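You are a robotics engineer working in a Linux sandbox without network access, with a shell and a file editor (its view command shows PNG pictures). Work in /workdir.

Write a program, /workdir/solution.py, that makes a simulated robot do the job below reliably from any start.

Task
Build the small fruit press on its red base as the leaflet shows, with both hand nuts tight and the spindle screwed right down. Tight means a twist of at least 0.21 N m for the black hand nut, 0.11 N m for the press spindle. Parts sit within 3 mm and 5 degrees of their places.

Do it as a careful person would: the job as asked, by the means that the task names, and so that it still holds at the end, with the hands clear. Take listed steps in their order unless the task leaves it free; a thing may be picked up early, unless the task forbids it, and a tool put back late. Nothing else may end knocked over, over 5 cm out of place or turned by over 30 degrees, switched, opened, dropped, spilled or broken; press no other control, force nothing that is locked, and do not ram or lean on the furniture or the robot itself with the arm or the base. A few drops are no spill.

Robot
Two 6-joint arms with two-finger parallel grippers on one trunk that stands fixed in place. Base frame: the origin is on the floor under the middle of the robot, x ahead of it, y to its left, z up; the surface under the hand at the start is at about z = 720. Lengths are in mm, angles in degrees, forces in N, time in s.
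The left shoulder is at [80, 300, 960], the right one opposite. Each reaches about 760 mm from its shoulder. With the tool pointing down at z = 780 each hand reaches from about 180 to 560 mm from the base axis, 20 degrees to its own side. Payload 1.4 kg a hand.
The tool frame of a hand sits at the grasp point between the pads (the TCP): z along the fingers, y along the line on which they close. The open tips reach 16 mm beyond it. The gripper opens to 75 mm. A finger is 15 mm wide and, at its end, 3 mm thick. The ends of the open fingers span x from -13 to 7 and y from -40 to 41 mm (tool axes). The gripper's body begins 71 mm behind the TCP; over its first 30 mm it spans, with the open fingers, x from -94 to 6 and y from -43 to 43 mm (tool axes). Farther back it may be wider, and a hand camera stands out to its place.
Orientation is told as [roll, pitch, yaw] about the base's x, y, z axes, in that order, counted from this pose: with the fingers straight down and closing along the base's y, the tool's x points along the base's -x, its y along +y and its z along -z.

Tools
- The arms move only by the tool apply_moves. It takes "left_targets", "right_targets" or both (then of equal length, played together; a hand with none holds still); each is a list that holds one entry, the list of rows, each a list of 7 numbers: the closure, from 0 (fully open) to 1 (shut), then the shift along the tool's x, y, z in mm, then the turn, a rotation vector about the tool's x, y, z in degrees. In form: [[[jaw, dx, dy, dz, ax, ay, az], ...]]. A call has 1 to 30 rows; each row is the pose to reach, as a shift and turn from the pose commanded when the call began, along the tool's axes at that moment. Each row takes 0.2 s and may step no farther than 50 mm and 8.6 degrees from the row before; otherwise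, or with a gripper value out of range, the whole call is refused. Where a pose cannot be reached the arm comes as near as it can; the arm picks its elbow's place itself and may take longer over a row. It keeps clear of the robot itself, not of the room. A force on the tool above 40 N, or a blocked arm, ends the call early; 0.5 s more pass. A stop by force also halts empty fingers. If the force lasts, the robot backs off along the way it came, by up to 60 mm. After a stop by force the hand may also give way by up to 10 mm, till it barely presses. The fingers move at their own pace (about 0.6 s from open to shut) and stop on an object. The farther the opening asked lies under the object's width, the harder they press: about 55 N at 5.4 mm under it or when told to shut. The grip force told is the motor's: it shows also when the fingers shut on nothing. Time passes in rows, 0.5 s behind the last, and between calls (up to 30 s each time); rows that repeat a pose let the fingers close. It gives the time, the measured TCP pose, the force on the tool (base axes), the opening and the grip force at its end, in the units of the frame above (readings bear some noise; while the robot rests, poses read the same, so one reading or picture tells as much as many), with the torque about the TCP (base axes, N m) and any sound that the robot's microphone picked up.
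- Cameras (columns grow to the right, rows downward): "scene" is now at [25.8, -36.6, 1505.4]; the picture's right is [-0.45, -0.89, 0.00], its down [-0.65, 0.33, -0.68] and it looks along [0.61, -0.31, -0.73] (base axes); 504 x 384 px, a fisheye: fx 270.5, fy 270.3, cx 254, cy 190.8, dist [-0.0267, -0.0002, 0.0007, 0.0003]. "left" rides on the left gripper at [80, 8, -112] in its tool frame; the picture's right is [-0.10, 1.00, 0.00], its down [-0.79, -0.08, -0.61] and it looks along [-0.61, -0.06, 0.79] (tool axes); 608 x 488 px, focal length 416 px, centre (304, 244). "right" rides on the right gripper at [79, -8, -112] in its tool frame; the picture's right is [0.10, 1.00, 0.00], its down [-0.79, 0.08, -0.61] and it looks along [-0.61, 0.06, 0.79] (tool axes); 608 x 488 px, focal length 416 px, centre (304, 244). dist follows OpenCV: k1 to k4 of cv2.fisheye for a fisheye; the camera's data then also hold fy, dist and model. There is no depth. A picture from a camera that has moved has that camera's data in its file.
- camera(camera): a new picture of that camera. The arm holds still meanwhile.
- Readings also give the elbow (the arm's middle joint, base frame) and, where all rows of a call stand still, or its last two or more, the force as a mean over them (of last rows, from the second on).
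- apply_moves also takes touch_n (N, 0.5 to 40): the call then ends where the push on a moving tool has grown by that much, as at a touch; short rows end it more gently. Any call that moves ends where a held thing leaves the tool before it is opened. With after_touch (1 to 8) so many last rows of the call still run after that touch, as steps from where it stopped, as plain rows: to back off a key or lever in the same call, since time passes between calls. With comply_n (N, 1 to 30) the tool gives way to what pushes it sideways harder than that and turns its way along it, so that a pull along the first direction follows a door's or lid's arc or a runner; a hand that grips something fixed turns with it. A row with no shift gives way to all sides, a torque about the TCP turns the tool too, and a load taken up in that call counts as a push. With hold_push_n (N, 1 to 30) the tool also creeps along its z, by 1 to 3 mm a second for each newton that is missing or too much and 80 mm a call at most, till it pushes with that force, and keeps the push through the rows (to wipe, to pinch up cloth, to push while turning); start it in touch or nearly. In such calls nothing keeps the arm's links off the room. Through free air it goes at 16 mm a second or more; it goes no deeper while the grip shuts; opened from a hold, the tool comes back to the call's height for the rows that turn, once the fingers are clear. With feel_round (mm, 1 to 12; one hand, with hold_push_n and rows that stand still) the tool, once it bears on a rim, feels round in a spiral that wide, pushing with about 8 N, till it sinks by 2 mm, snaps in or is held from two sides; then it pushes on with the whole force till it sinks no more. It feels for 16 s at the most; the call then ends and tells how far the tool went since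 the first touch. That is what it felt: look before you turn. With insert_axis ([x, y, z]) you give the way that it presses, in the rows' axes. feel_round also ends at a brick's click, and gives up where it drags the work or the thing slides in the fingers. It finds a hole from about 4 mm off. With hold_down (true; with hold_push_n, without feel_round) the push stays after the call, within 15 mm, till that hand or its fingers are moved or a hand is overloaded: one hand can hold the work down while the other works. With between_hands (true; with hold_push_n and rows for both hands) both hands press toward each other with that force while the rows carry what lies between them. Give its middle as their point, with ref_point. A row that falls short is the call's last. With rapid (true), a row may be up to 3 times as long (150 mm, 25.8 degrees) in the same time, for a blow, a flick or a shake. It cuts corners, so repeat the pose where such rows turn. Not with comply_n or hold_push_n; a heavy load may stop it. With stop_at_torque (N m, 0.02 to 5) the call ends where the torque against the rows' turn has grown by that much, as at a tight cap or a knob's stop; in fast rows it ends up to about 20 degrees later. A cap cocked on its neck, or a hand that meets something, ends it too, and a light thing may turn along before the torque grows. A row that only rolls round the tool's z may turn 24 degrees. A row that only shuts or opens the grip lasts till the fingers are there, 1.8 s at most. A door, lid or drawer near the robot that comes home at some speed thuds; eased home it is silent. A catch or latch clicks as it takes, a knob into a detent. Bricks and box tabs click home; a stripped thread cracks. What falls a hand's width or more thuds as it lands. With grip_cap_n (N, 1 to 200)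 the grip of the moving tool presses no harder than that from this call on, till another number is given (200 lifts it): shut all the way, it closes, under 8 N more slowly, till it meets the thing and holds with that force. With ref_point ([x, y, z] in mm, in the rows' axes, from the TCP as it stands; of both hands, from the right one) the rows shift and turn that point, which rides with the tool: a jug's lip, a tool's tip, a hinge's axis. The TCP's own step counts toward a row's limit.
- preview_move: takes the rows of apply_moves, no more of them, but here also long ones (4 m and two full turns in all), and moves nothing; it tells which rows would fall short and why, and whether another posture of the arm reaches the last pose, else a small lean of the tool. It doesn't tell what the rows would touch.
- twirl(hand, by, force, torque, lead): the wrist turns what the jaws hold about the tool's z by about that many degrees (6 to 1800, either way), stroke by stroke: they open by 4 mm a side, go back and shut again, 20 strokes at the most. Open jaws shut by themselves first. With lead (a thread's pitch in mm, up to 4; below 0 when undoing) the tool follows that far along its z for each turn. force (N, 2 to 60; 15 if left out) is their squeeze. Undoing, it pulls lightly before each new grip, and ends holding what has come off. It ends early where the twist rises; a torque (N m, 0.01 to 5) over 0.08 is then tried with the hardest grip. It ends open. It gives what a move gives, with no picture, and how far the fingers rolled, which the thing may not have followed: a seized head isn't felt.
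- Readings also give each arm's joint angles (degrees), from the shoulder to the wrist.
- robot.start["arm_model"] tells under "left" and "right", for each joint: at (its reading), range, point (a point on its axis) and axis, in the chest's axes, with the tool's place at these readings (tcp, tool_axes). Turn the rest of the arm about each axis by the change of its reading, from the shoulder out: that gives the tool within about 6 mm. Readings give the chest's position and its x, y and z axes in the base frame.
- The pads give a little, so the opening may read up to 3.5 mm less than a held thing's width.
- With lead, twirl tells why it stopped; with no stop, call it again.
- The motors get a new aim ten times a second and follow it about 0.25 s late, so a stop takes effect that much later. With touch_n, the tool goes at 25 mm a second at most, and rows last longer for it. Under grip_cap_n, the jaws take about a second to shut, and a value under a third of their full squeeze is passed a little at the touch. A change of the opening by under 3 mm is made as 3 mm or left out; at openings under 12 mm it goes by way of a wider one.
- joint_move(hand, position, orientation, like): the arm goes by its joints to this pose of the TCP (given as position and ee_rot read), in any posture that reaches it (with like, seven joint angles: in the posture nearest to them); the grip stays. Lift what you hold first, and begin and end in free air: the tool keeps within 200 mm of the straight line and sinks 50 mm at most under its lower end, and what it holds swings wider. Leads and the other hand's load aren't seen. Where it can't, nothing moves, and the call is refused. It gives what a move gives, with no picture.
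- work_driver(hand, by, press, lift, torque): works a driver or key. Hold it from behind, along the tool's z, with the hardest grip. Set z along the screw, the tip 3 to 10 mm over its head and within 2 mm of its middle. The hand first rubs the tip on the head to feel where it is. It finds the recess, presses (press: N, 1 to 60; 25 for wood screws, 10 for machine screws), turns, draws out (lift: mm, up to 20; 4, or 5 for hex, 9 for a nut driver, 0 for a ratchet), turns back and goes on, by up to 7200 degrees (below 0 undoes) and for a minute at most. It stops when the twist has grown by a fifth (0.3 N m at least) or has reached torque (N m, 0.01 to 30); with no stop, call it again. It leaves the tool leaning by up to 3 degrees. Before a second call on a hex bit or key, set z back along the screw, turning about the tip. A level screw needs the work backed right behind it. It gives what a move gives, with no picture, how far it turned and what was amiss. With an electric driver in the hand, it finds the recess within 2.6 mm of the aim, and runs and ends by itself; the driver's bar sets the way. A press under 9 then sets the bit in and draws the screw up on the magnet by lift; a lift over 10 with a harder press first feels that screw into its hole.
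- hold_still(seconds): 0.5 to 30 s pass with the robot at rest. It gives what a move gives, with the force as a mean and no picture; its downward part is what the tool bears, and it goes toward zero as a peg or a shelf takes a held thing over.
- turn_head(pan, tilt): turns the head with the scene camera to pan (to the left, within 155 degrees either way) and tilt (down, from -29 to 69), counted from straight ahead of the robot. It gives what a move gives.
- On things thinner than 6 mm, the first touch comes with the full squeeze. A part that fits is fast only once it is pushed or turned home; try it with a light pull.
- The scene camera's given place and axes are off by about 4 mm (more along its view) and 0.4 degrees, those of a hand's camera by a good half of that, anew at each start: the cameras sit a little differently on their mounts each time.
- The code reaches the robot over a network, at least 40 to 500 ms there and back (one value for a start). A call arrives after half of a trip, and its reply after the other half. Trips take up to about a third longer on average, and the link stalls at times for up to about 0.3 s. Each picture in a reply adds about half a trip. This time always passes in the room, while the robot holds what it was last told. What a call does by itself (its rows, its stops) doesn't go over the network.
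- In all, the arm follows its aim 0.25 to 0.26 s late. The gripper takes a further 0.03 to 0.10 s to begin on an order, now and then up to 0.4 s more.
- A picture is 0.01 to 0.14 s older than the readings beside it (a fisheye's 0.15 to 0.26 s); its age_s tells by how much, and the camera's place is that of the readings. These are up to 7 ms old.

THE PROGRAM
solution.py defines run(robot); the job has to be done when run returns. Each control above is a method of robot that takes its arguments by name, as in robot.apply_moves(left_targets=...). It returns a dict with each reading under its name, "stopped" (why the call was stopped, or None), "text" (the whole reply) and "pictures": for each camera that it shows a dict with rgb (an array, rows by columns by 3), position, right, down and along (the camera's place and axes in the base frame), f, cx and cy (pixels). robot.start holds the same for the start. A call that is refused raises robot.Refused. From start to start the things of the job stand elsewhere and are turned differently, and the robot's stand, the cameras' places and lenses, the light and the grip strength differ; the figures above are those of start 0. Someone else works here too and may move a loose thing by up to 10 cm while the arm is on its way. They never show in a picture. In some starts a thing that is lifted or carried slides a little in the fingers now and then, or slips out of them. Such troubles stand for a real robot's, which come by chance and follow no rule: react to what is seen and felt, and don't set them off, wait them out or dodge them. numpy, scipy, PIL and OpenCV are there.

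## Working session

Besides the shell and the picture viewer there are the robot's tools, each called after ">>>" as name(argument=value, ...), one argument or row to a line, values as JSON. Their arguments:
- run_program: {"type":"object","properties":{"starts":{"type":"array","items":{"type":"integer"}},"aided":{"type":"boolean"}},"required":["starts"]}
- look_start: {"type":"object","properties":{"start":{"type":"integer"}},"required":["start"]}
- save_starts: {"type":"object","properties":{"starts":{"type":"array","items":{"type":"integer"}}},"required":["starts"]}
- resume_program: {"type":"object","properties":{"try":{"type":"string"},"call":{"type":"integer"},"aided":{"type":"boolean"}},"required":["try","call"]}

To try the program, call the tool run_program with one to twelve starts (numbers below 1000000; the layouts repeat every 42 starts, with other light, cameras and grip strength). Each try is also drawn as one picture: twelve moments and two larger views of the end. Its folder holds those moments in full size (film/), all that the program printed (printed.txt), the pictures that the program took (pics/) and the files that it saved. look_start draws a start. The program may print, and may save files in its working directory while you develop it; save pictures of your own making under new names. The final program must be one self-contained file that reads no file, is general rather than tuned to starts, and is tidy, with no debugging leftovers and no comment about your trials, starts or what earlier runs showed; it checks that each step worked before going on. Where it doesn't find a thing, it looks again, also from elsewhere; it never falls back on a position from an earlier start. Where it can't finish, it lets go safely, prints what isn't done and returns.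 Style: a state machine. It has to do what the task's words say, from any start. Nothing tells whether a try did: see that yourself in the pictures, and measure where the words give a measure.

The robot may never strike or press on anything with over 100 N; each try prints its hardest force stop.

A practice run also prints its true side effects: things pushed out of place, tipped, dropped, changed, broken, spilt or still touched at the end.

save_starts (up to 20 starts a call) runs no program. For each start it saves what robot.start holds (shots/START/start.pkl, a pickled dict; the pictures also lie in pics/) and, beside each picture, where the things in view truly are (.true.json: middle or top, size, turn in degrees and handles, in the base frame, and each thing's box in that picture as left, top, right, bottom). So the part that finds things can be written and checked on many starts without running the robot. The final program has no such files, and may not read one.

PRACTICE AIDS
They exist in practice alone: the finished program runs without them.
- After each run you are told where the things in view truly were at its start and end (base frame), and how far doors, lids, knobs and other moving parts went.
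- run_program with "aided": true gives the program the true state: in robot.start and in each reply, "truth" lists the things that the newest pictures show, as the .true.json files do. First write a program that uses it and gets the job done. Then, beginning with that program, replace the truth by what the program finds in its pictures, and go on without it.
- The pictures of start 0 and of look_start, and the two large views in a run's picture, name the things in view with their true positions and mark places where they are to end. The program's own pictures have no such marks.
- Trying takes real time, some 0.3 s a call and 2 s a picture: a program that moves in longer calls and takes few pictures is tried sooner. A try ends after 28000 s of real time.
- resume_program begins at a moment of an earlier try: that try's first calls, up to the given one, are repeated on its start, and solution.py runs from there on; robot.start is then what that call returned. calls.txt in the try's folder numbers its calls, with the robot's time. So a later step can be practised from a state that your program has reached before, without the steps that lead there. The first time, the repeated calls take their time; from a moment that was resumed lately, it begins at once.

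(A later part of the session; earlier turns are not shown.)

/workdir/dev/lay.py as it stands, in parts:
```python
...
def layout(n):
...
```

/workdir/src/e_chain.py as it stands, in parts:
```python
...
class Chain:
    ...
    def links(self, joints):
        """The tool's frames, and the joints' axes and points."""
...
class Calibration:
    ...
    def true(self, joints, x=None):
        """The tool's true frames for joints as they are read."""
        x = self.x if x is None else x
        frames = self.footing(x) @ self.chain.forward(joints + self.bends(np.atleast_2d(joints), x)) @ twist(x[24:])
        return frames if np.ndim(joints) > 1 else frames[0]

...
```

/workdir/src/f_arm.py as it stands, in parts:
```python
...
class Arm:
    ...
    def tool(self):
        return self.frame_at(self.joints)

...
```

```bash
cd /workdir; for f in devlog setup ecommon e2 e3 e6 e9 e10 core lay u8 fs; do echo "#### $f"; cat dev/$f.py; done; cat dev/sum.sh; ls runs; ls runs/028*
```

```text
#### devlog
import pickle as _pk, time as _tm
np.set_printoptions(precision=2,suppress=True,linewidth=220)
_T0=_tm.time()
def LOG(*a):
    with open('log.txt','a') as f: print('%.0f'%(_tm.time()-_T0),*[round(float(x),2) if isinstance(x,(float,np.floating)) else x for x in a],file=f)
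def DUMP(name,o): _pk.dump(o,open(name,'wb'))
_N=[0]
def SHOW(name,view,fit,sc=2):
    im=cv2.resize((255*(view.rgb[...,::-1]/255).clip(0,1)**0.7).astype('u1'),None,fx=sc,fy=sc,interpolation=cv2.INTER_CUBIC); P=[]
    for t in fit.traces():
        t.scan(3); pl,w=t.match(np.zeros(len(t.points)),0.7); P+=list(t.pixels)
        for p,ww in zip(t.pixels,w): cv2.circle(im,tuple(np.round(((p+0.5)*sc-0.5)*8).astype(int)),10,(0,255,0) if ww>0.3 else (255,0,255),-1,cv2.LINE_AA,3)
    if view.bend is None: im=im[::-1,::-1]
    _N[0]+=1; cv2.imwrite('f%03d_%s.jpg'%(_N[0],name),im,[cv2.IMWRITE_JPEG_QUALITY,85])
    with open('log.txt','a') as f: print('      -> f%03d'%_N[0],file=f)
import io as _io, base64 as _b64
class Counting:
    def __init__(s,r,n=0): s.r=r; s.n=n; s.start=r.start; s.Refused=r.Refused; s.truth=[]; s.t=0
    def __getattr__(s,k):
        v=getattr(s.r,k)
        def f(**kw):
            s.n+=1; out=v(**kw); s.last=out; s.t=out.get('t',s.t)
            if out.get('truth'): s.truth=out['truth']
            for l in out['text'].split('\n'):
                if l.strip() and not l.startswith(('left_','right_','chest','head','t:','left joints allow','right joints allow')) and k!='camera' and 'truth' not in l[:8]: LOG('  TEXT',s.n,l[:200])
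            return out
        return f
def SAVE(name,robot,state):
    G=globals()
    class P(_pk.Pickler):
        def persistent_id(s,o):
            if o is robot: return 'robot'
            if isinstance(o,type) and G.get(o.__name__) is o and o.__module__==Thing.__module__: return 'c:'+o.__name__
            for k,v in KINDS.items():
                if o is v.shape: return 's:'+k
    with open(name+'.pkl','wb') as f: _pk.dump(robot.n,f); P(f).dump(state)
    LOG('CHECKPOINT',name,'call',robot.n,'t',robot.t)
def LOAD(path,robot):
    G=globals()
    class U(_pk.Unpickler):
        def persistent_load(s,k): return robot if k=='robot' else G[k[2:]] if k[0]=='c' else KINDS[k[2:]].shape
    with open(path,'rb') as f: robot.n=_pk.load(f); return U(f).load()
def TRUE(robot,word):
    LOG('  TRUTH',[(t['name'][-6:],t['centre'],t['foot_top_z'],t['yaw'],t['tilt']) for t in robot.truth if word in t['name']])
FR=[]
_follow=Arm.follow
def _f(self,path,free=True,**o):
    j0=self.joints.copy(); c0=self.command.copy(); st=self.friction.state.copy()
    _follow(self,path,free,**o)
    FR.append(dict(side=self.side,free=free,j0=j0,c0=c0,path=np.array(path),cmd=self.command.copy(),j=self.joints.copy(),slop=self.slop,state=st,load=self.load.name if self.load else None,F=self.force,M=self.moment,w=self.chain.weight(self.joints)[0]))
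    if len(FR)%10==0: DUMP('fr.pkl',FR)
Arm.follow=_f
#### setup
KIND={'oak stave':'stave','iron hoop':'hoop','wooden plunger':'plunger','brass thrust cap':'cap','black hand nut':'nut','red crossbar':'crossbar','press spindle':'spindle'}
def setup(robot):
    robot.turn_head(pan=-5,tilt=58)
    B=make_base(); W=upright(474,-59,720)
    room=Room(Thing('base',B,W)); room.far=720;room.right=-480
    arms=[Arm(robot,s,room) for s in ('left','right')]
    for a in arms: a.park()
    r=robot.camera(camera='scene')
    for t in r['truth']:
        if t['name'] in KIND:
            k=KIND[t['name']]; room.things.append(Thing(k,KINDS[k].shape,upright(*t['centre'][:2],t['foot_top_z'][0],t['yaw']+90*(k=='spindle'))))
    for sg in (1,-1):
        st=[t for t in room.things if t.name=='stave' and sg*t.frame[1,3]>0]
        room.things.append(Thing('rack',make_rack(),upright(*np.mean([t.frame[:2,3] for t in st],0),720,yaw_of(st[0].frame))))
    if not any(t.name=='spindle' for t in room.things): room.things.append(Thing('spindle',KINDS['spindle'].shape,upright(577,247,726,9)))
    room.things.append(Thing('holder',make_holder(),[t for t in room.things if t.name=='spindle'][0].frame))
    for a in arms: a.calibrate(); LOG(a.calibration.x,a.friction.state.T); a.park()
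    return room,arms
#### ecommon
def named(room,n): return [t for t in room.things if t.name==n]
def begin(robot,arms,p):
    a=p.arm; LOG('MOVE',p.thing.name,a.side,p.merit,p.grip.width,p.grip.tilt,p.thing.frame[:3,3],p.seat[:3,3],yaw_of(p.seat),'t',robot.t)
    for b in arms:
        if b is not a and abs(b.tool[1,3])<450: b.park()
    take(p); return a
def end(robot,p):
    a=p.arm; release(a,p.grip); p.thing.frame=p.seat; v=a.look(); a.sight_base(v); fit=fit_thing(a,v,p.thing,[2,2,3,2,2,2],10); TRUE(robot,p.thing.name)
def arc(a,axis,grip,h,y0,y1,step=7.5):
    n=int(abs(y1-y0)/step)+1
    return [axis@upright(0,0,h,y0+s*(y1-y0))@grip.frame for s in eased(n)]
#### e2
REC=[]
def find_base(view,shape):
    f=Fit(view,[shape],lambda x:[inv(view.told)@upright(470+x[0],-40+x[1],TABLE,x[2])],[100,100,10])
    f.search(40,[(0,0,a) for a in range(-12,13,4)]); f.refine((1.5,0.8,0.6)); return view.told@f.scene(f.x)[0]
KIND={'oak stave':'stave','iron hoop':'hoop','wooden plunger':'plunger','brass thrust cap':'cap','black hand nut':'nut','red crossbar':'crossbar','press spindle':'spindle'}
def setup(robot):
    robot.turn_head(pan=-5,tilt=58)
    B=make_base(); W=upright(474,-59,720)
    room=Room(Thing('base',B,W)); room.far=720;room.right=-480
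    arms=[Arm(robot,s,room) for s in ('left','right')]
    for a in arms: a.park()
    r=robot.camera(camera='scene')
    for t in r['truth']:
        if t['name'] in KIND:
            k=KIND[t['name']]; room.things.append(Thing(k,KINDS[k].shape,upright(*t['centre'][:2],t['foot_top_z'][0],t['yaw']+90*(k=='spindle'))))
    for sg in (1,-1):
        st=[t for t in room.things if t.name=='stave' and sg*t.frame[1,3]>0]
        room.things.append(Thing('rack',make_rack(),upright(*np.mean([t.frame[:2,3] for t in st],0),720,yaw_of(st[0].frame))))
    if not any(t.name=='spindle' for t in room.things): room.things.append(Thing('spindle',KINDS['spindle'].shape,upright(577,247,726,9)))
    room.things.append(Thing('holder',make_holder(),[t for t in room.things if t.name=='spindle'][0].frame))
    for a in arms: a.calibrate(); LOG(a.calibration.x,a.friction.state.T); a.park()
    return room,arms
def staves(robot,room,arms):
    W=room.base.frame
    pockets=[W@upright(0,0,FLOOR,a)@pose((POCKET_RADIUS,0,0)) for a in (36,-36,108,-108,180,0,72,-72,144,-144)]
    plans=plan_staves(arms,[t for t in room.things if t.name=='stave'],pockets); last=None
    for p in plans:
        a=p.arm; LOG('STAVE',a.side,p.merit,p.grip.width,p.grip.tilt,p.thing.frame[:3,3],p.seat[:3,3])
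        if last and last is not a: last.park()
        last=a; take(p); hover(a,p.seat,30)
        n=plans.index(p); err=lambda: untwist(inv(p.seat)@a.tool@a.in_hand)
        if n%3==2:
            a.go(p.seat@pose((0,1.5,23))@inv(a.in_hand),3); LOG('  before',err())
            r=robot.apply_moves(**{a.side+'_targets':[[[1.0,0,0,0,0,0,0]]*3]},hold_push_n=8,feel_round=4,insert_axis=(a.tool[:3,:3].T@-Z).tolist())
            a.note(r); LOG('  feel',err(),a.force,r['t'],r['stopped'],[l for l in r['text'].split('\n') if not l.startswith(('left_','right_','chest','head','t:'))])
            a.wanted=a.joints; a.command=a.joints+a.friction.state[:,0]; a.friction.covariance[:,0,0]+=1
            if err()[2]>18: a.go(shifted(a.tool,25*Z)); a.settle(shifted(p.seat,28*Z)@inv(a.in_hand))
        off=np.zeros(3)
        for k,dy in enumerate((0,0,.5,-.5,0,1,-1,0,.5,-.5,1.5,-1.5)):
            if err()[2]<18.5: break
            if k:
                a.follow(a.path_through([p.seat@pose(off+(0,dy,z))@inv(a.in_hand) for z in (24,27,30)]))
            a.follow(a.path_through([p.seat@pose(off+(0,dy,z))@inv(a.in_hand) for z in (27,24.5,22,19.5,17,15)]),False)
            e=err(); LOG('  peck',k,dy,off,e); off[:2]-=0.6*(e[:2]-(0,dy))
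        a.go(shifted(p.seat,-5*Z)@inv(a.in_hand),4,free=False); LOG('  seated',err(),a.force)
        if n<2:
            for d in ((0,0,-15,0,0,0),(0,0,-25,0,0,0),(10,0,-15,0,0,0),(-10,0,-15,0,0,0),(0,10,-15,0,0,0),(0,-10,-15,0,0,0),(0,0,-10,0,0,4),(0,0,-10,0,0,-4),(0,0,-10,3,0,0),(0,0,-10,-3,0,0),(0,0,-5,0,0,0)):
                a.go(p.seat@twist(np.array(d,float))@inv(a.in_hand),5,free=False); a.follow([a.wanted]*3,False); REC.append((a.joints,a.command,a.force,a.moment,a.chain.links(a.joints))); DUMP('rec.pkl',REC); LOG('  probe',d,err(),a.force,a.moment)
        release(a,p.grip); p.thing.frame=p.seat; update(a,a.look(),p.thing,[2,2,3,2,2,2],10); LOG('  placed',untwist(inv(p.seat)@p.thing.frame))
    last.park()
def run(robot):
    room,arms=setup(robot); staves(robot,room,arms)
#### e3
def move(robot,arms,p):
    a=p.arm; LOG('MOVE',p.thing.name,a.side,p.merit,p.grip.width,p.grip.tilt,p.thing.frame[:3,3],p.seat[:3,3],'t',robot.t)
    for b in arms:
        if b is not a and abs(b.tool[1,3])<450: b.park()
    take(p); hover(a,p.seat,KINDS[p.thing.name].rim+6); (insert_stave if p.thing.name=='stave' else insert)(a,p.seat)
    release(a,p.grip); p.thing.frame=p.seat; v=a.look(); a.sight_base(v); fit=fit_thing(a,v,p.thing,[2,2,3,2,2,2],10)
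def named(room,n): return [t for t in room.things if t.name==n]
def run(robot):
    robot=Counting(robot)
    room,arms=LOAD('/workdir/runs/017_start0/cal.pkl',robot); [(setattr(a.chain,'low',a.chain.low+1),setattr(a.chain,'high',a.chain.high-1)) for a in arms]; W=room.base.frame
    pockets=[W@upright(0,0,FLOOR,a)@pose((POCKET_RADIUS,0,0)) for a in (36,-36,108,-108,180,0,72,-72,144,-144)]
    for p in plan_staves(arms,named(room,'stave'),pockets): move(robot,arms,p)
    SAVE('staves',robot,(room,arms))
    move(robot,arms,plan_move(arms,named(room,'hoop')[0],spun(W@pose((0,0,110.8)),range(0,360,36)))); TRUE(robot,'hoop'); SAVE('hoop',robot,(room,arms))
    move(robot,arms,plan_move(arms,named(room,'plunger')[0],spun(W@pose((0,0,FLOOR)),ROUND))); TRUE(robot,'plunger'); SAVE('plunger',robot,(room,arms))
    move(robot,arms,plan_move(arms,named(room,'cap')[0],spun(W@pose((0,0,FLOOR+STEM_TOP)),ROUND))); TRUE(robot,'cap'); SAVE('cap',robot,(room,arms))
#### e6
def named(room,n): return [t for t in room.things if t.name==n]
def begin(robot,arms,p):
    a=p.arm; LOG('MOVE',p.thing.name,a.side,p.merit,p.grip.width,p.grip.tilt,p.thing.frame[:3,3],p.seat[:3,3],yaw_of(p.seat),'t',robot.t)
    for b in arms:
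        if b is not a and abs(b.tool[1,3])<450: b.park()
    take(p); return a
def end(robot,p):
    a=p.arm; release(a,p.grip); p.thing.frame=p.seat; v=a.look(); a.sight_base(v); fit=fit_thing(a,v,p.thing,[2,2,3,2,2,2],10); TRUE(robot,p.thing.name)
def wiggle(arm,seat,rim,push,radii):
    for r in radii:
        ring=[holding_at(arm,seat,r*compass(a)+(rim-push)*Z) for a in np.arange(0,361,45.)] if r else [holding_at(arm,seat,(0,0,z)) for z in np.linspace(rim+4,rim-push,8)]
        arm.follow(arm.path_through(ring),False); e=offset_from(arm,seat); LOG('  wiggle',r,e,arm.force,arm.moment)
        if e[2]<rim-6: return True
def run(robot):
    robot=Counting(robot)
    room,arms=LOAD('/workdir/runs/021_start0/plunger.pkl',robot); W=room.base.frame; pl=named(room,'plunger')[0]
    p=plan_move(arms,named(room,'cap')[0],spun(W@pose((0,0,FLOOR+STEM_TOP)),ROUND)); a=begin(robot,arms,p)
    hover(a,p.seat,18)
    v=a.look(); f=fit_thing(a,v,pl,[2,2,1,.3,.3,.01]); p.seat=shifted(p.seat,carry(pl.frame@twist(f.x),STEM_TOP*Z)-p.seat[:3,3]); LOG(p.seat[:3,3])
    insert(a,p.seat); end(robot,p); SAVE('cap',robot,(room,arms))
    p=plan_move(arms,named(room,'crossbar')[0],spun(W@pose((0,0,SHOULDER)),(90,-90))); a=begin(robot,arms,p)
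    hover(a,p.seat,34)
    b=[x for x in arms if x is not a][0]
    try:
        b.travel(b.viewpoint(carry(W,(0,50,180)),-10,35,260)); v=b.look(); b.sight_base(v); p.thing.frame=a.tool@a.in_hand
        f=fit_thing(b,v,p.thing,[2,2,2,1,1,1]); b.park()
    except Trouble as e: LOG(e)
    a.settle(holding_at(a,p.seat,33*Z)); LOG(offset_from(a,p.seat))
    if wiggle(a,p.seat,26.4,14,(0,2,3,4,5,6,7,8)):
        a.go(holding_at(a,p.seat,(0,0,5)),4,False); LOG(offset_from(a,p.seat)); press(a,p.seat); look_at_load(a,a.look())
        end(robot,p); SAVE('bar',robot,(room,arms))
    else: look_at_load(a,a.look())
#### e9
def run(robot):
    robot=Counting(robot)
    room,arms,h=LOAD('/workdir/runs/024_start0/seated.pkl',robot); W=room.base.frame; a,b=arms
    for t in room.things: t.built=t.name=='crossbar'
    nut=[t for t in named(room,'nut') if t.frame[2,3]>900][0]; kind=KINDS['nut']
    seat=W@pose((0,POST,SHOULDER+BAR_HEIGHT))
    P=seat[:3,3]; grip=[g for g in kind.grips if g.tilt==25][0]
    p=Plan(0,a,nut,grip,0,upright(*P,a.bearing(P)+60),120); run_nut_down(p); a.go(a.tool@pose((0,0,-45)),10)
    nut=[t for t in named(room,'nut') if t.frame[2,3]<900][0]; seat=W@pose((0,-POST,SHOULDER+BAR_HEIGHT))
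    rate=lambda arm: rate_turns(arm,nut,seat)
    p=plan_move(arms,nut,rate); LOG('direct',p.merit)
    if p.merit<-10:
        p=plan_relay(arms,nut,rate,[upright(316,-37+d,720) for d in (-60,0,60)])
        a=begin(robot,arms,p); hover(a,p.seat,12); press(a,p.seat); release(a,p.grip); update(a,a.look(),nut,[2,2,1,.5,.5,.01])
        p=plan_move(arms,nut,rate)
    a=begin(robot,arms,p); LOG('sweep',p.sweep); hover(a,p.seat,18); start_thread(a,p.seat,p.sweep)
    nut.frame=a.tool@a.in_hand; a.load=None; run_nut_down(p); a.go(a.tool@pose((0,0,-45)),10); TRUE(robot,'nut')
    SAVE('nuts',robot,(room,arms))
    sp=named(room,'spindle')[0]; seat=W@pose((0,0,170)); rate=lambda arm: rate_turns(arm,sp,seat)
    p=plan_move(arms,sp,rate); a=begin(robot,arms,p); LOG('sweep',p.sweep); hover(a,p.seat,32); start_thread(a,p.seat,p.sweep)
    release(a,p.grip); gauge(a,sp,p.seat); TRUE(robot,'spindle'); a.park()
    SAVE('spindle',robot,(room,arms))
#### e10
def run(robot):
    robot=Counting(robot)
    room,arms=LOAD('/workdir/runs/026_start0/spindle.pkl',robot); W=room.base.frame; a=arms[1]
    sp=named(room,'spindle')[0]; seat=W@pose((0,0,170)); P=seat[:3,3]; br=a.bearing(P); R=heading(br,30); h=sp.frame[2,3]-P[2]
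    def tip(ang,h,r=29): return pose(P+2*compass(br)+r*compass(float(ang))+(h+HANDLE-5)*Z-R@(-1,0,13),R)
    def where():
        d=a.tool[:3,3]+R@(-1,0,13)-P-2*compass(br); return np.degrees(np.arctan2(d[1],d[0])),np.hypot(*d[:2]),d[2]-HANDLE
    def gg(ang,h):
        a.go(tip(ang+25,h),5,False); a.go(tip(ang+25,h+25)); a.go(tip(br+180,h+25)); sp.frame=upright(*P[:2],P[2]+h,0); h=gauge(a,sp,seat,range(0,180,10)); LOG('  bar',wrap(yaw_of(sp.frame)-br,180)); TRUE(robot,'spindle'); return h
    a.set_opening(0); ang=yaw_of(sp.frame)+90
    a.travel(tip(ang,h+40)); h=gauge(a,sp,seat,range(-20,21,10)); ang=yaw_of(sp.frame)+70
    a.settle(tip(ang,h+30),1); a.settle(tip(ang,h),1.5,8)
    for k in range(24):
        slow=h<4.5; step=15 if slow else 22.5
        try:
            a.follow(a.path_through([tip(ang-t,h-t/360*1.75) for t in np.arange(step,180.1,step)]),False,**({'touch_n':12} if slow else {}))
        except Stopped:
            ang=where()[0]; LOG('  stopped',wrap(ang-br),where(),h,a.force,a.moment); break
        ang-=180; h-=0.875; LOG('  crank',k,wrap(ang-br),h,wrap(where()[0]-ang),where()[1:],a.force,a.moment)
    h=gg(ang,h)
    bar=br+90+wrap(yaw_of(sp.frame)-br-90,180)
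    a.settle(tip(bar+50,h+25),1); a.settle(tip(bar+50,h),1.5,8); ang=bar+35
    for k in range(0,24):
        a.follow(a.path_through([tip(ang-5*k,h)]*2),False)
        w=where(); LOG('  push',5*k,wrap(ang-w[0]),w[1:],a.force,a.moment,'twist',np.cross(a.tool[:3,3]-P,a.force)[2]/1000+a.moment[2])
        if np.linalg.norm(a.force)>28: break
    gg(w[0],h); a.park(); robot.camera(camera='scene')
#### core
import sys,glob,pickle; sys.path.insert(0,'/workdir/dev')
for _f in sorted(glob.glob('/workdir/src/*.py')): exec(compile(open(_f).read(),_f,'exec'))
exec(open('/workdir/dev/parts_p.py').read())
np.set_printoptions(precision=2,suppress=True,linewidth=200)
def LOG(*a): pass
def mkview(rgb):
    return View(dict(rgb=rgb,f=415.7,cx=304,cy=244,position=(0,0,0),right=X,down=Y,along=Z))
def draw(view,traces,sc=2,g=0.7):
    im=cv2.resize((255*(view.rgb[...,::-1]/255).clip(0,1)**g).astype('u1'),None,fx=sc,fy=sc,interpolation=cv2.INTER_CUBIC)
    for t in traces:
        t.scan(3); pl,w=t.match(np.zeros(len(t.points)),0.7)
        for p,ww in zip(t.pixels,w): cv2.circle(im,tuple(np.round(((p+0.5)*sc-0.5)*8).astype(int)),8,(0,255,0) if ww>0.3 else (255,0,255),-1,cv2.LINE_AA,3)
    return im[::-1,::-1].copy() if view.bend is None else im
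def crop(view,traces,sc=3,size=150,g=0.7):
    im=draw(view,traces,sc,g); p=np.vstack([t.pixels for t in traces]); c=(p.min(0)+p.max(0))/2 if len(p) else np.array([300,240])
    if view.bend is None: c=np.array([view.width,view.height])-c
    return cv2.getRectSubPix(im,(int(size*sc),int(size*sc)),tuple(map(float,c*sc)))
def sheet(ims,cols,name='/workdir/dev/m.png'):
    ims=list(ims)
    while len(ims)%cols: ims.append(ims[0]*0)
    cv2.imwrite(name,np.vstack([np.hstack(ims[i:i+cols]) for i in range(0,len(ims),cols)]))
#### lay
from core import *
import json,time
KIND={'oak stave':'stave','iron hoop':'hoop','wooden plunger':'plunger','brass thrust cap':'cap','black hand nut':'nut','red crossbar':'crossbar','press spindle':'spindle'}
def truth_of(n):
    T=[]
    for c in ('scene','left','right'):
        for t in json.load(open(f'/workdir/shots/{n}/pics/000_{c}.true.json'))['things']:
            if not any(u['name']==t['name'] and u['centre']==t['centre'] for u in T): T.append(t)
    return T
def layout(n):
    class R: start=pickle.load(open(f'/workdir/shots/{n}/start.pkl','rb'))
    W=upright(475,-59,720); room=Room(Thing('base',make_base(),W)); room.far=720; room.right=-480
    arms=[Arm(R,s,room) for s in ('left','right')]
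    for t in truth_of(n):
        if t['name'] in KIND:
            k=KIND[t['name']]; room.things.append(Thing(k,KINDS[k].shape,upright(*t['centre'][:2],t['foot_top_z'][0],t['yaw']+90*(k=='spindle'))))
    for sg in (1,-1):
        st=[t for t in room.things if t.name=='stave' and sg*t.frame[1,3]>0]
        if st: room.things.append(Thing('rack',make_rack(),upright(*np.mean([t.frame[:2,3] for t in st],0),720,yaw_of(st[0].frame))))
    return room,arms
#### u8
from lay import *
for n in (0,4,12,36):
    room,arms=layout(n); W=room.base.frame; st=[t for t in room.things if t.name=='stave']
    if len(st)<10: print(n,'only',len(st)); continue
    for order in ((36,-36,108,-108,180,0,72,-72,144,-144),(72,-36,-108,144,36,0,-72,108,-144,180),(72,0,-72,144,-144,36,-36,108,-108,180),(72,-36,-108,180,36,0,-72,108,144,-144)):
        pockets=[W@upright(0,0,FLOOR,a)@pose((POCKET_RADIUS,0,0)) for a in order]
        t=time.time(); P=plan_staves(arms,st,pockets)
        print(n,'%.0f'%sum(p.merit for p in P),' '.join('%d%s%s%d/%.0f:%.0f'%(a,p.arm.side[0],'W' if p.grip.width>20 else 'T',p.grip.tilt,carry(p.grip.frame,FINGERTIP)[2],p.merit) for a,p in zip(order,P)))
#### fs
import sys,cv2,glob,numpy as np
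# fs.py run cols scale n n n ...
run,cols,sc=sys.argv[1],int(sys.argv[2]),float(sys.argv[3]); ims=[]
d=glob.glob(f'/workdir/runs/{run}*')[0]
for n in sys.argv[4:]:
    f=glob.glob(f'{d}/f{int(n):03d}_*')[0]; im=cv2.resize(cv2.imread(f),(int(1216*sc),int(976*sc)),interpolation=cv2.INTER_AREA); cv2.putText(im,f.split('/')[-1],(4,14),0,0.5,(0,255,255),1); ims.append(im)
while len(ims)%cols: ims.append(ims[0]*0)
cv2.imwrite('/workdir/dev/m.png',np.vstack([np.hstack(ims[i:i+cols]) for i in range(0,len(ims),cols)]))
#!/bin/bash
for f in /workdir/runs/$1*/log.txt; do echo $f; grep -E "MOVE|pressed|STOP|route|TEXT|CHECK|TRUTH" $f | cut -c1-130; awk '/MOVE/{printf "%d ",n;n=0} /peck/{n++} END{print n}' $f; done
002_start1
004_start0
005_start0
006_start0
007_start0
007_start1
008_start0
009_start0
010_start0
011_start0
012_start0
013_start0
014_start0
015_start0
016_start0
017_start0
018_start0
019_start0
020_start0
021_start0
022_start0
023_start0
024_start0
025_start0
026_start0
027_start0
028_start0
calls.txt
f001_spindle.jpg
f002_spindle.jpg
f003_spindle.jpg
film
film.png
fr.pkl
log.txt
pics
printed.txt
solution.py
```

```bash
cd /workdir; cat runs/028_start0/log.txt | cut -c1-220; cat runs/028_start0/printed.txt; python3 dev/fs.py 028 3 0.45 1 2 3
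```

```text
5   route 1 6.34 [45.   20.18]
10   base right [-0.48  0.53 -0.41  0.02  0.01 -0.01] [ 0 21] [0. 1.]
10   gauge spindle [ 0.55 -0.79  0.84  0.1 ] [69] [0.95] h 12.9
      -> f001
17   crank 0 150.24 12.02 11.78 (np.float64(26.58636200134111), np.float64(9.135343593374273)) [ 1.5 -0.4  1.1] [-0.08 -0.06 -0.02]
21   crank 1 -29.76 11.15 14.13 (np.float64(28.069032478227722), np.float64(8.681335931457397)) [7.  6.  2.4] [-0.1   0.07 -0.01]
25   crank 2 150.24 10.27 13.05 (np.float64(26.294705992663133), np.float64(6.4470326920326215)) [-5.  -5.5 -2.1] [ 0.04 -0.02 -0.01]
29   crank 3 -29.76 9.4 14.78 (np.float64(28.79358121483802), np.float64(5.781030317279942)) [2.7 3.  0.7] [ 0.   -0.03 -0.02]
33   crank 4 150.24 8.52 15.01 (np.float64(26.027411700543162), np.float64(6.8671819273661185)) [-3.  -2.7 -1. ] [-0.06 -0.13  0.02]
37   crank 5 -29.76 7.65 15.13 (np.float64(28.04023295773332), np.float64(4.653741102226832)) [1.9 3.3 0.8] [-0.04  0.05 -0.01]
41   crank 6 150.24 6.77 18.8 (np.float64(25.213343612906396), np.float64(5.8355178532256105)) [-1.8 -1.   0.4] [-0.05 -0.07  0.02]
45   crank 7 -29.76 5.9 12.29 (np.float64(28.811048033975553), np.float64(2.5816997719439314)) [ 0.9  0.5 -0.3] [ 0.01  0.   -0.04]
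49   crank 8 150.24 5.02 14.37 (np.float64(26.404028895092235), np.float64(1.6135243829868386)) [-3.7 -3.4 -1.7] [-0.04 -0.09 -0.01]
52   crank 9 -29.76 4.15 14.93 (np.float64(28.047019700730953), np.float64(1.783911143868636)) [5.9 5.6 3.4] [-0.06  0.08  0.02]
60   crank 10 150.24 3.27 11.72 (np.float64(26.87790729294656), np.float64(-0.32109920309915196)) [-5.3 -3.8 -0.8] [-0.01 -0.14  0.  ]
68   crank 11 -29.76 2.4 31.16 (np.float64(28.4029659213933), np.float64(-2.010257676744345)) [2.  3.8 1.4] [-0.03 -0.08 -0.09]
75   crank 12 150.24 1.52 24.97 (np.float64(25.450958610572048), np.float64(-0.9214619564644408)) [-5.4 -6.2 -1.8] [ 0.07 -0.06  0.03]
78   TEXT 781 stopped in row 6 (right hand): the force on the tool changed by as much as was asked; the commanded pose now lies on the row's line, as far along as the tool got
78 STOP stopped in row 6 (right hand): the force on the tool changed by as much as was asked; the commanded pose now lies on the row's line, as far along as the tool got []
78   stopped -177.05 (np.float64(-146.86676671819754), np.float64(31.561240046563906), np.float64(-2.23634314214371)) 1.52 [0.9 1.1 1.8] [-0.15  0.07 -0.04]
85   base right [-0.4   0.15 -0.79  0.11 -0.17  0.06] [22 76] [0.96 0.9 ]
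85   gauge spindle [ 0.28 -1.32  0.69 -0.98] [55] [0.77] h 2.21
      -> f002
85   bar -31.17
85   TRUTH [('pindle', [476.0, -59.0, 928.0], [891.0, 965.0], -91.0, 0)]
99   push 0 0.18 (np.float64(28.79815712232641), np.float64(-9.397080460806592)) [ 0.9 -0.1 -0.4] [ 0.    0.   -0.01] twist 0.01
101   push 5 0.85 (np.float64(28.804876972393792), np.float64(-9.364232979917233)) [ 0.6 -0.9 -0.4] [ 0.07 -0.05  0.02] twist 0.06
103   push 10 2.04 (np.float64(28.886291052095892), np.float64(-9.284770717888932)) [-1.4 -1.4 -1.3] [ 0.   -0.07  0.03] twist 0.05
105   push 15 2.95 (np.float64(28.951222179238822), np.float64(-9.353837873377756)) [-0.8 -1.9  0.3] [ 0.06 -0.01  0.01] twist 0.05
107   push 20 3.16 (np.float64(29.001609504225097), np.float64(-9.45877088119073)) [-0.1 -2.  -0.1] [ 0.01 -0.02 -0.01] twist 0.05
108   push 25 3.71 (np.float64(28.946509252026758), np.float64(-9.467842303341854)) [-0.2 -3.4 -0.5] [ 0.07 -0.02  0.  ] twist 0.1
110   push 30 4.12 (np.float64(29.169824516550463), np.float64(-9.468928275906478)) [-0.9 -3.5 -0.4] [0.05 0.01 0.  ] twist 0.09
112   push 35 4.41 (np.float64(29.083059187876547), np.float64(-9.454730912854643)) [-1.3 -4.5  0.4] [ 0.08 -0.03  0.01] twist 0.12
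114   push 40 4.88 (np.float64(28.94982023534902), np.float64(-9.297143449230475)) [-2.  -4.1  0. ] [ 0.09 -0.08 -0.05] twist 0.04
116   push 45 6.05 (np.float64(28.83949474553391), np.float64(-9.403202416576164)) [-0.7 -4.8  0.6] [ 0.1  -0.07  0.01] twist 0.14
118   push 50 6.44 (np.float64(28.84204567116343), np.float64(-9.386522987458761)) [-3.2 -7.1  1.2] [ 0.1  -0.07  0.03] twist 0.19
120   push 55 6.68 (np.float64(28.66994483518154), np.float64(-9.225135921432525)) [-2.  -6.2  1.9] [ 0.09 -0.04 -0.06] twist 0.09
122   push 60 6.84 (np.float64(28.632138190306236), np.float64(-9.039655721796066)) [-1.7 -6.6  0.6] [ 0.02 -0.04 -0.04] twist 0.13
124   push 65 6.66 (np.float64(28.460326974070092), np.float64(-8.831390705011586)) [-2. -6.  1.] [ 0.03  0.01 -0.04] twist 0.11
126   push 70 6.98 (np.float64(28.371334850051174), np.float64(-8.751125803058017)) [-2.6 -8.2  1.5] [ 0.11 -0.06 -0.01] twist 0.19
127   push 75 7.14 (np.float64(28.326543240558717), np.float64(-8.629193379054868)) [-2.2 -6.9  1.8] [ 0.12 -0.07 -0.01] twist 0.16
129   push 80 7.51 (np.float64(28.199405290686578), np.float64(-8.633451006750988)) [-3.1 -7.8  1.8] [ 0.1  -0.09 -0.04] twist 0.15
131   push 85 7.23 (np.float64(28.189111072839236), np.float64(-8.508652884137405)) [-4.6 -8.3  2.5] [ 0.09 -0.08  0.  ] twist 0.18
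133   push 90 7.45 (np.float64(28.108757484732564), np.float64(-8.407237050325307)) [-4.  -7.6  2.9] [ 0.1  -0.13 -0.06] twist 0.11
135   push 95 7.15 (np.float64(28.09595162870728), np.float64(-8.303601440498483)) [-5.1 -8.2  3.1] [ 0.08 -0.16 -0.04] twist 0.13
137   push 100 7.41 (np.float64(28.066729280243557), np.float64(-8.182625579380556)) [-6.  -8.7  2.4] [ 0.06 -0.11 -0.07] twist 0.1
139   push 105 7.63 (np.float64(28.08885941317725), np.float64(-8.082413550663318)) [-6.3 -7.2  3.7] [ 0.09 -0.22 -0.1 ] twist 0.02
141   push 110 8.51 (np.float64(28.085154951015273), np.float64(-7.985018408163114)) [-5.9 -8.   4. ] [ 0.07 -0.2  -0.09] twist 0.06
143   push 115 8.69 (np.float64(28.087182765758744), np.float64(-7.884519985368456)) [-7.4 -8.2  4.4] [ 0.09 -0.17 -0.09] twist 0.05
152   base right [-0.31  0.5  -0.8   0.18  0.02  0.01] [20 81] [0.91 0.96]
152   gauge spindle [ 0.3  -1.69  0.13 -1.37] [59] [0.81] h 2.34
      -> f003
152   bar -31.55
152   TRUTH [('pindle', [476.0, -59.0, 928.0], [891.0, 965.0], -91.0, 0)]
152   route 1 3.42 [ 7.66 45.  ]
```

View /workdir/dev/m.png

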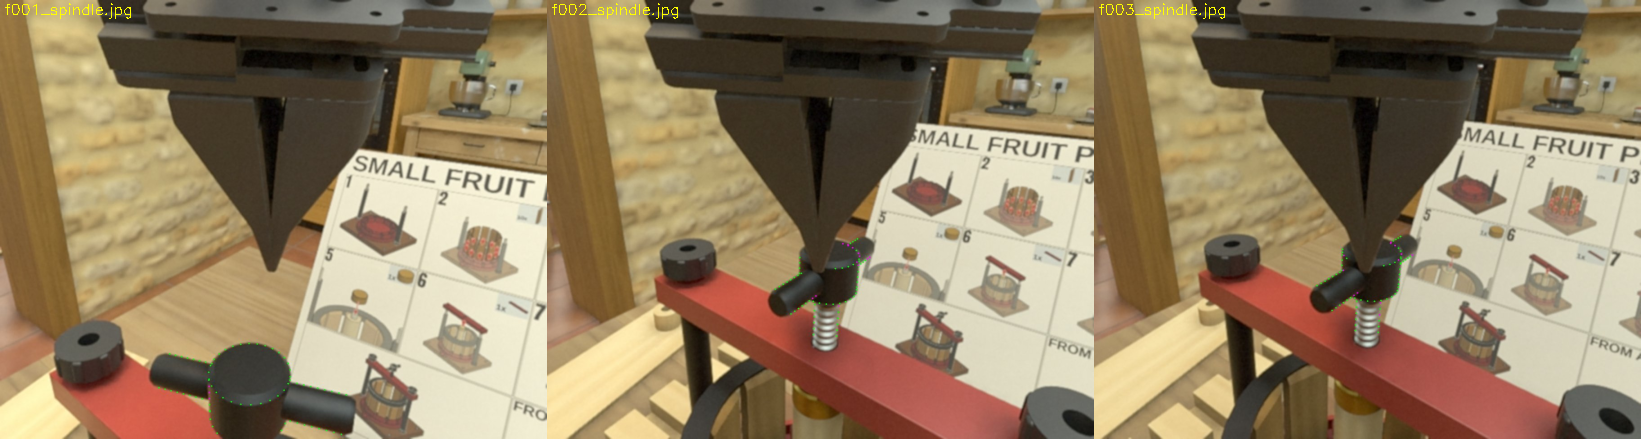

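View /workdir/runs/028_start0/film.png

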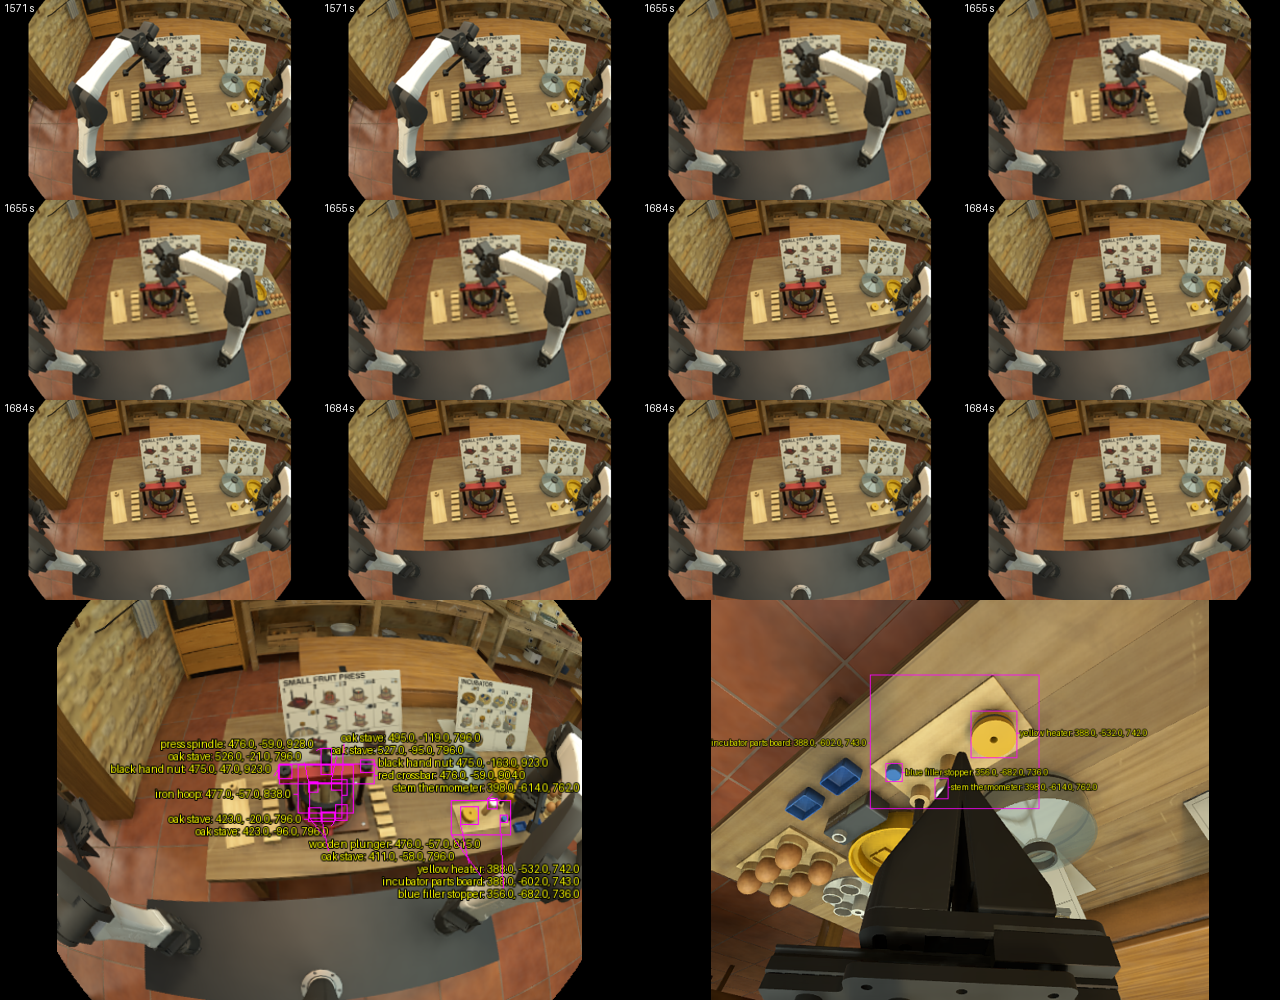

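```bash
cd /workdir
cat > dev/w1.py <<'E'
from lay import *
room,arms=layout(0); A={a.side:a for a in arms}
rows=[]
for f in glob.glob('/workdir/runs/02[1-8]*/fr.pkl'):
    for r in pickle.load(open(f,'rb')):
        a=A[r['side']]; tool,ax,pt=a.chain.links(r['j'])
        tau=(np.cross(ax[0],tool[0,:3,3]-pt[0])@r['F'])/1000+ax[0]@r['M']
        rows.append((r['side']=='left',r['free'],*(r['cmd']-r['j']),*tau,*r['state'][:,0],r['load'] is None))
R=np.array(rows); print(R.shape)
for side in (0,1):
  S=R[R[:,0]==side]
  for j in range(6):
    d=S[:,2+j]; t=S[:,8+j]; k=np.polyfit(d,t,1); res=t-np.polyval(k,d)
    print(side,j,'Nm/deg %.3f off %.2f res %.3f'%(k[0],k[1],res.std()),'range',d.min().round(2),d.max().round(2))
E
python3 dev/w1.py
```

```text
(740, 21)
0 0 Nm/deg -1.111 off -0.07 res 0.386 range -1.21 1.63
0 1 Nm/deg -0.664 off -0.00 res 0.870 range -2.11 2.21
0 2 Nm/deg -1.251 off -0.04 res 1.173 range -1.81 1.66
0 3 Nm/deg -0.084 off 0.01 res 1.062 range -7.0 2.14
0 4 Nm/deg -0.186 off 0.02 res 0.145 range -3.49 1.96
0 5 Nm/deg -0.154 off -0.01 res 0.111 range -0.9 0.88
1 0 Nm/deg -0.639 off -0.02 res 0.455 range -0.75 0.64
1 1 Nm/deg -0.156 off -0.04 res 0.768 range -2.7 2.26
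1 2 Nm/deg -0.017 off 0.08 res 1.271 range -2.57 5.14
1 3 Nm/deg -0.009 off 0.09 res 1.094 range -3.4 3.24
1 4 Nm/deg -0.053 off -0.03 res 0.189 range -2.89 0.81
1 5 Nm/deg -0.160 off -0.05 res 0.139 range -7.96 0.89
```

```bash
cd /workdir; cat > dev/w1.py <<'E'
from lay import *
room,arms=layout(0); A={a.side:a for a in arms}
def tau(a,j,F,M):
    tool,ax,pt=a.chain.links(j); return (np.cross(ax[0],tool[0,:3,3]-pt[0])@F)/1000+ax[0]@M
rs=pickle.load(open('/workdir/runs/028_start0/fr.pkl','rb'))
for r in rs[-32::2]:
    a=A[r['side']]; print(r['free'],r['cmd']-r['j'],tau(a,r['j'],r['F'],r['M']))
for f in glob.glob('/workdir/runs/01*/rec.pkl')[:1]:
    for j,c,F,M,L in pickle.load(open(f,'rb'))[:11]:
        tool,ax,pt=L; print(c-j,(np.cross(ax[0],tool[0,:3,3]-pt[0])@F)/1000+ax[0]@M)
E
python3 dev/w1.py
```

```text
True [-0.39  0.06 -0.56  2.14  1.45 -0.64] [ 0.56  0.35  0.36  0.16 -0.19  0.09]
True [-0.41  0.08  0.22  1.54  0.95 -0.34] [ 0.05 -0.01  0.39  0.38 -0.01  0.02]
True [ 0.12 -0.74  0.33  1.34  1.27 -0.27] [ 0.14  0.8   0.83  0.34 -0.04  0.03]
True [-0.45  1.61  1.27  0.92  0.63 -0.31] [-0.34 -2.98 -1.4   0.17  0.1  -0.  ]
True [-0.21  0.16 -0.22  1.94  1.04 -0.44] [-0.38  0.12  0.29  0.19  0.12 -0.01]
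False [ 0.21 -0.77  0.25  1.25  0.87  0.04] [-0.47  0.09  0.04 -0.06  0.14 -0.05]
False [ 0.45 -0.01  0.12  1.17  0.17  0.1 ] [-0.54 -0.17  0.27  0.31  0.15 -0.04]
False [ 0.74  0.33 -0.08  1.59 -0.56  0.27] [-1.26  0.17  0.59  0.42  0.42 -0.1 ]
False [ 0.98  0.61 -0.39  1.47 -1.3   0.4 ] [-1.42 -0.23  0.65  0.68  0.48 -0.12]
False [ 1.14  0.71 -0.36  0.72 -1.91  0.53] [-1.67 -0.36  0.46  0.54  0.57 -0.15]
False [ 1.28  0.88 -0.38 -0.16 -2.52  0.64] [-1.98 -0.89  0.51  0.9   0.69 -0.11]
False [ 1.53  0.82  0.06 -1.66 -2.69  0.75] [-1.88 -0.43  0.86  1.04  0.68 -0.14]
False [ 1.51  1.02  0.04 -2.76 -3.25  0.7 ] [-2.15 -0.89  0.64  1.02  0.75 -0.18]
False [ 1.62  1.2   0.03 -3.94 -3.2   0.86] [-2.12 -1.17  1.09  1.65  0.76 -0.21]
False [ 1.54  1.5  -0.17 -4.95 -3.29  0.8 ] [-2.   -1.49  0.92  1.65  0.77 -0.18]
False [ 1.08  1.61 -0.07 -6.26 -3.48  0.59] [-1.39 -1.81  0.79  1.7   0.57 -0.07]
[-0.2   1.16  1.09 -2.44 -0.19 -0.09] [-0.01 -2.27 -1.27 -0.09  0.06 -0.01]
[-0.15  1.77  2.03 -3.89 -0.15 -0.04] [-0.17 -3.75 -2.14 -0.18  0.07  0.  ]
[ 0.11  1.74 -0.28 -2.99 -0.05  0.19] [-0.22 -1.36  0.33  1.21  0.11 -0.06]
[-0.33  0.5   0.73 -0.38 -0.06 -0.1 ] [ 0.32 -0.81 -1.09 -0.62 -0.04  0.05]
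[ 0.71  1.35  0.26 -1.37 -0.36  0.71] [-1.29 -0.88  0.41  0.95  0.37 -0.15]
[-0.82  1.4   0.21 -1.6   0.65 -0.83] [ 0.69 -0.77  0.61  1.14 -0.22  0.15]
[ 0.49  0.38 -0.25 -0.67 -0.02 -2.54] [-0.16 -0.14 -0.22 -0.09  0.    0.35]
[ 0.2   0.45 -0.06 -0.95  0.85  2.22] [ 0.06 -1.04 -0.92 -0.35 -0.06 -0.24]
[-0.92  1.11 -0.27 -0.68 -1.4  -0.39] [ 0.87 -0.24  0.5   0.67  0.24  0.01]
[ 0.39  0.32  0.34 -1.22  0.62  0.06] [-0.46 -0.39  0.07  0.32 -0.07  0.01]
[-0.34  0.47 -0.36 -0.08 -0.18 -0.28] [ 0.04 -0.04  0.13  0.18  0.02 -0.02]
```

```bash
cd /workdir; python3 - <<'E'
import json
d=json.load(open('shots/3/pics/000_scene.true.json'))
print({k:(v if k!='things' else len(v)) for k,v in d.items()})
for t in d['things']: print(json.dumps(t)[:260])
E
cat runs/028_start0/calls.txt | tail -3; sed -n 1,6p runs/028_start0/calls.txt | cut -c1-200
```

```text
{'time_s': 0.0, 'things': 16}
{"name": "brass thrust cap", "centre": [393.0, 238.0, 733.0], "size": [30.0, 30.0, 14.0], "yaw": -95.0, "tilt": 0, "foot_top_z": [726.0, 740.0], "box": [141, 276, 153, 287]}
{"name": "oak stave", "centre": [374.0, 132.0, 778.0], "size": [12.0, 31.0, 100.0], "yaw": -6.0, "tilt": 0, "foot_top_z": [728.0, 828.0], "box": [166, 266, 184, 283]}
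{"name": "oak stave", "centre": [417.0, 128.0, 778.0], "size": [12.0, 31.0, 100.0], "yaw": -6.0, "tilt": 0, "foot_top_z": [728.0, 828.0], "box": [166, 253, 184, 270]}
{"name": "iron hoop", "centre": [362.0, -383.0, 730.0], "size": [153.0, 153.0, 20.0], "yaw": -94.0, "tilt": 0, "foot_top_z": [720.0, 740.0], "box": [312, 227, 360, 273]}
{"name": "oak stave", "centre": [460.0, 123.0, 778.0], "size": [12.0, 31.0, 100.0], "yaw": -6.0, "tilt": 0, "foot_top_z": [728.0, 828.0], "box": [167, 241, 184, 257]}
{"name": "oak stave", "centre": [503.0, 119.0, 778.0], "size": [12.0, 31.0, 100.0], "yaw": -6.0, "tilt": 0, "foot_top_z": [728.0, 828.0], "box": [168, 229, 184, 246]}
{"name": "wooden plunger", "centre": [601.0, -371.0, 789.0], "size": [104.0, 104.0, 139.0], "yaw": -116.0, "tilt": 0, "foot_top_z": [720.0, 859.0], "box": [295, 171, 322, 208]}
{"name": "oak stave", "centre": [502.0, -238.0, 778.0], "size": [12.0, 31.0, 100.0], "yaw": 8.0, "tilt": 0, "foot_top_z": [728.0, 828.0], "box": [278, 205, 290, 226]}
{"name": "oak stave", "centre": [544.0, -232.0, 778.0], "size": [12.0, 31.0, 100.0], "yaw": 8.0, "tilt": 0, "foot_top_z": [728.0, 828.0], "box": [273, 196, 284, 216]}
{"name": "oak stave", "centre": [545.0, 114.0, 778.0], "size": [12.0, 31.0, 100.0], "yaw": -6.0, "tilt": 0, "foot_top_z": [728.0, 828.0], "box": [168, 218, 185, 234]}
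{"name": "oak stave", "centre": [587.0, -226.0, 778.0], "size": [12.0, 31.0, 100.0], "yaw": 8.0, "tilt": 0, "foot_top_z": [728.0, 828.0], "box": [267, 187, 278, 207]}
{"name": "oak stave", "centre": [629.0, -220.0, 778.0], "size": [12.0, 31.0, 100.0], "yaw": 8.0, "tilt": 0, "foot_top_z": [728.0, 828.0], "box": [263, 178, 273, 199]}
{"name": "oak stave", "centre": [459.0, -244.0, 778.0], "size": [12.0, 31.0, 100.0], "yaw": 8.0, "tilt": 0, "foot_top_z": [728.0, 828.0], "box": [283, 216, 296, 237]}
{"name": "red crossbar", "centre": [304.0, -59.0, 729.0], "size": [244.0, 34.0, 18.0], "yaw": -93.0, "tilt": 0, "foot_top_z": [720.0, 738.0], "box": [202, 277, 286, 304]}
{"name": "black hand nut", "centre": [452.0, 221.0, 736.0], "size": [32.0, 32.0, 20.0], "yaw": -95.0, "tilt": 0, "foot_top_z": [726.0, 746.0], "box": [144, 258, 156, 269]}
{"name": "black hand nut", "centre": [511.0, 241.0, 736.0], "size": [32.0, 32.0, 20.0], "yaw": -95.0, "tilt": 0, "foot_top_z": [726.0, 746.0], "box": [139, 243, 149, 254]}
820 1678.8 s camera
821 1683.5 s apply_moves
822 1683.8 s camera
1 1.4 s turn_head
2 4.1 s apply_moves
3 7.2 s apply_moves
4 7.5 s camera
5 12.1 s apply_moves
6 12.4 s camera
```

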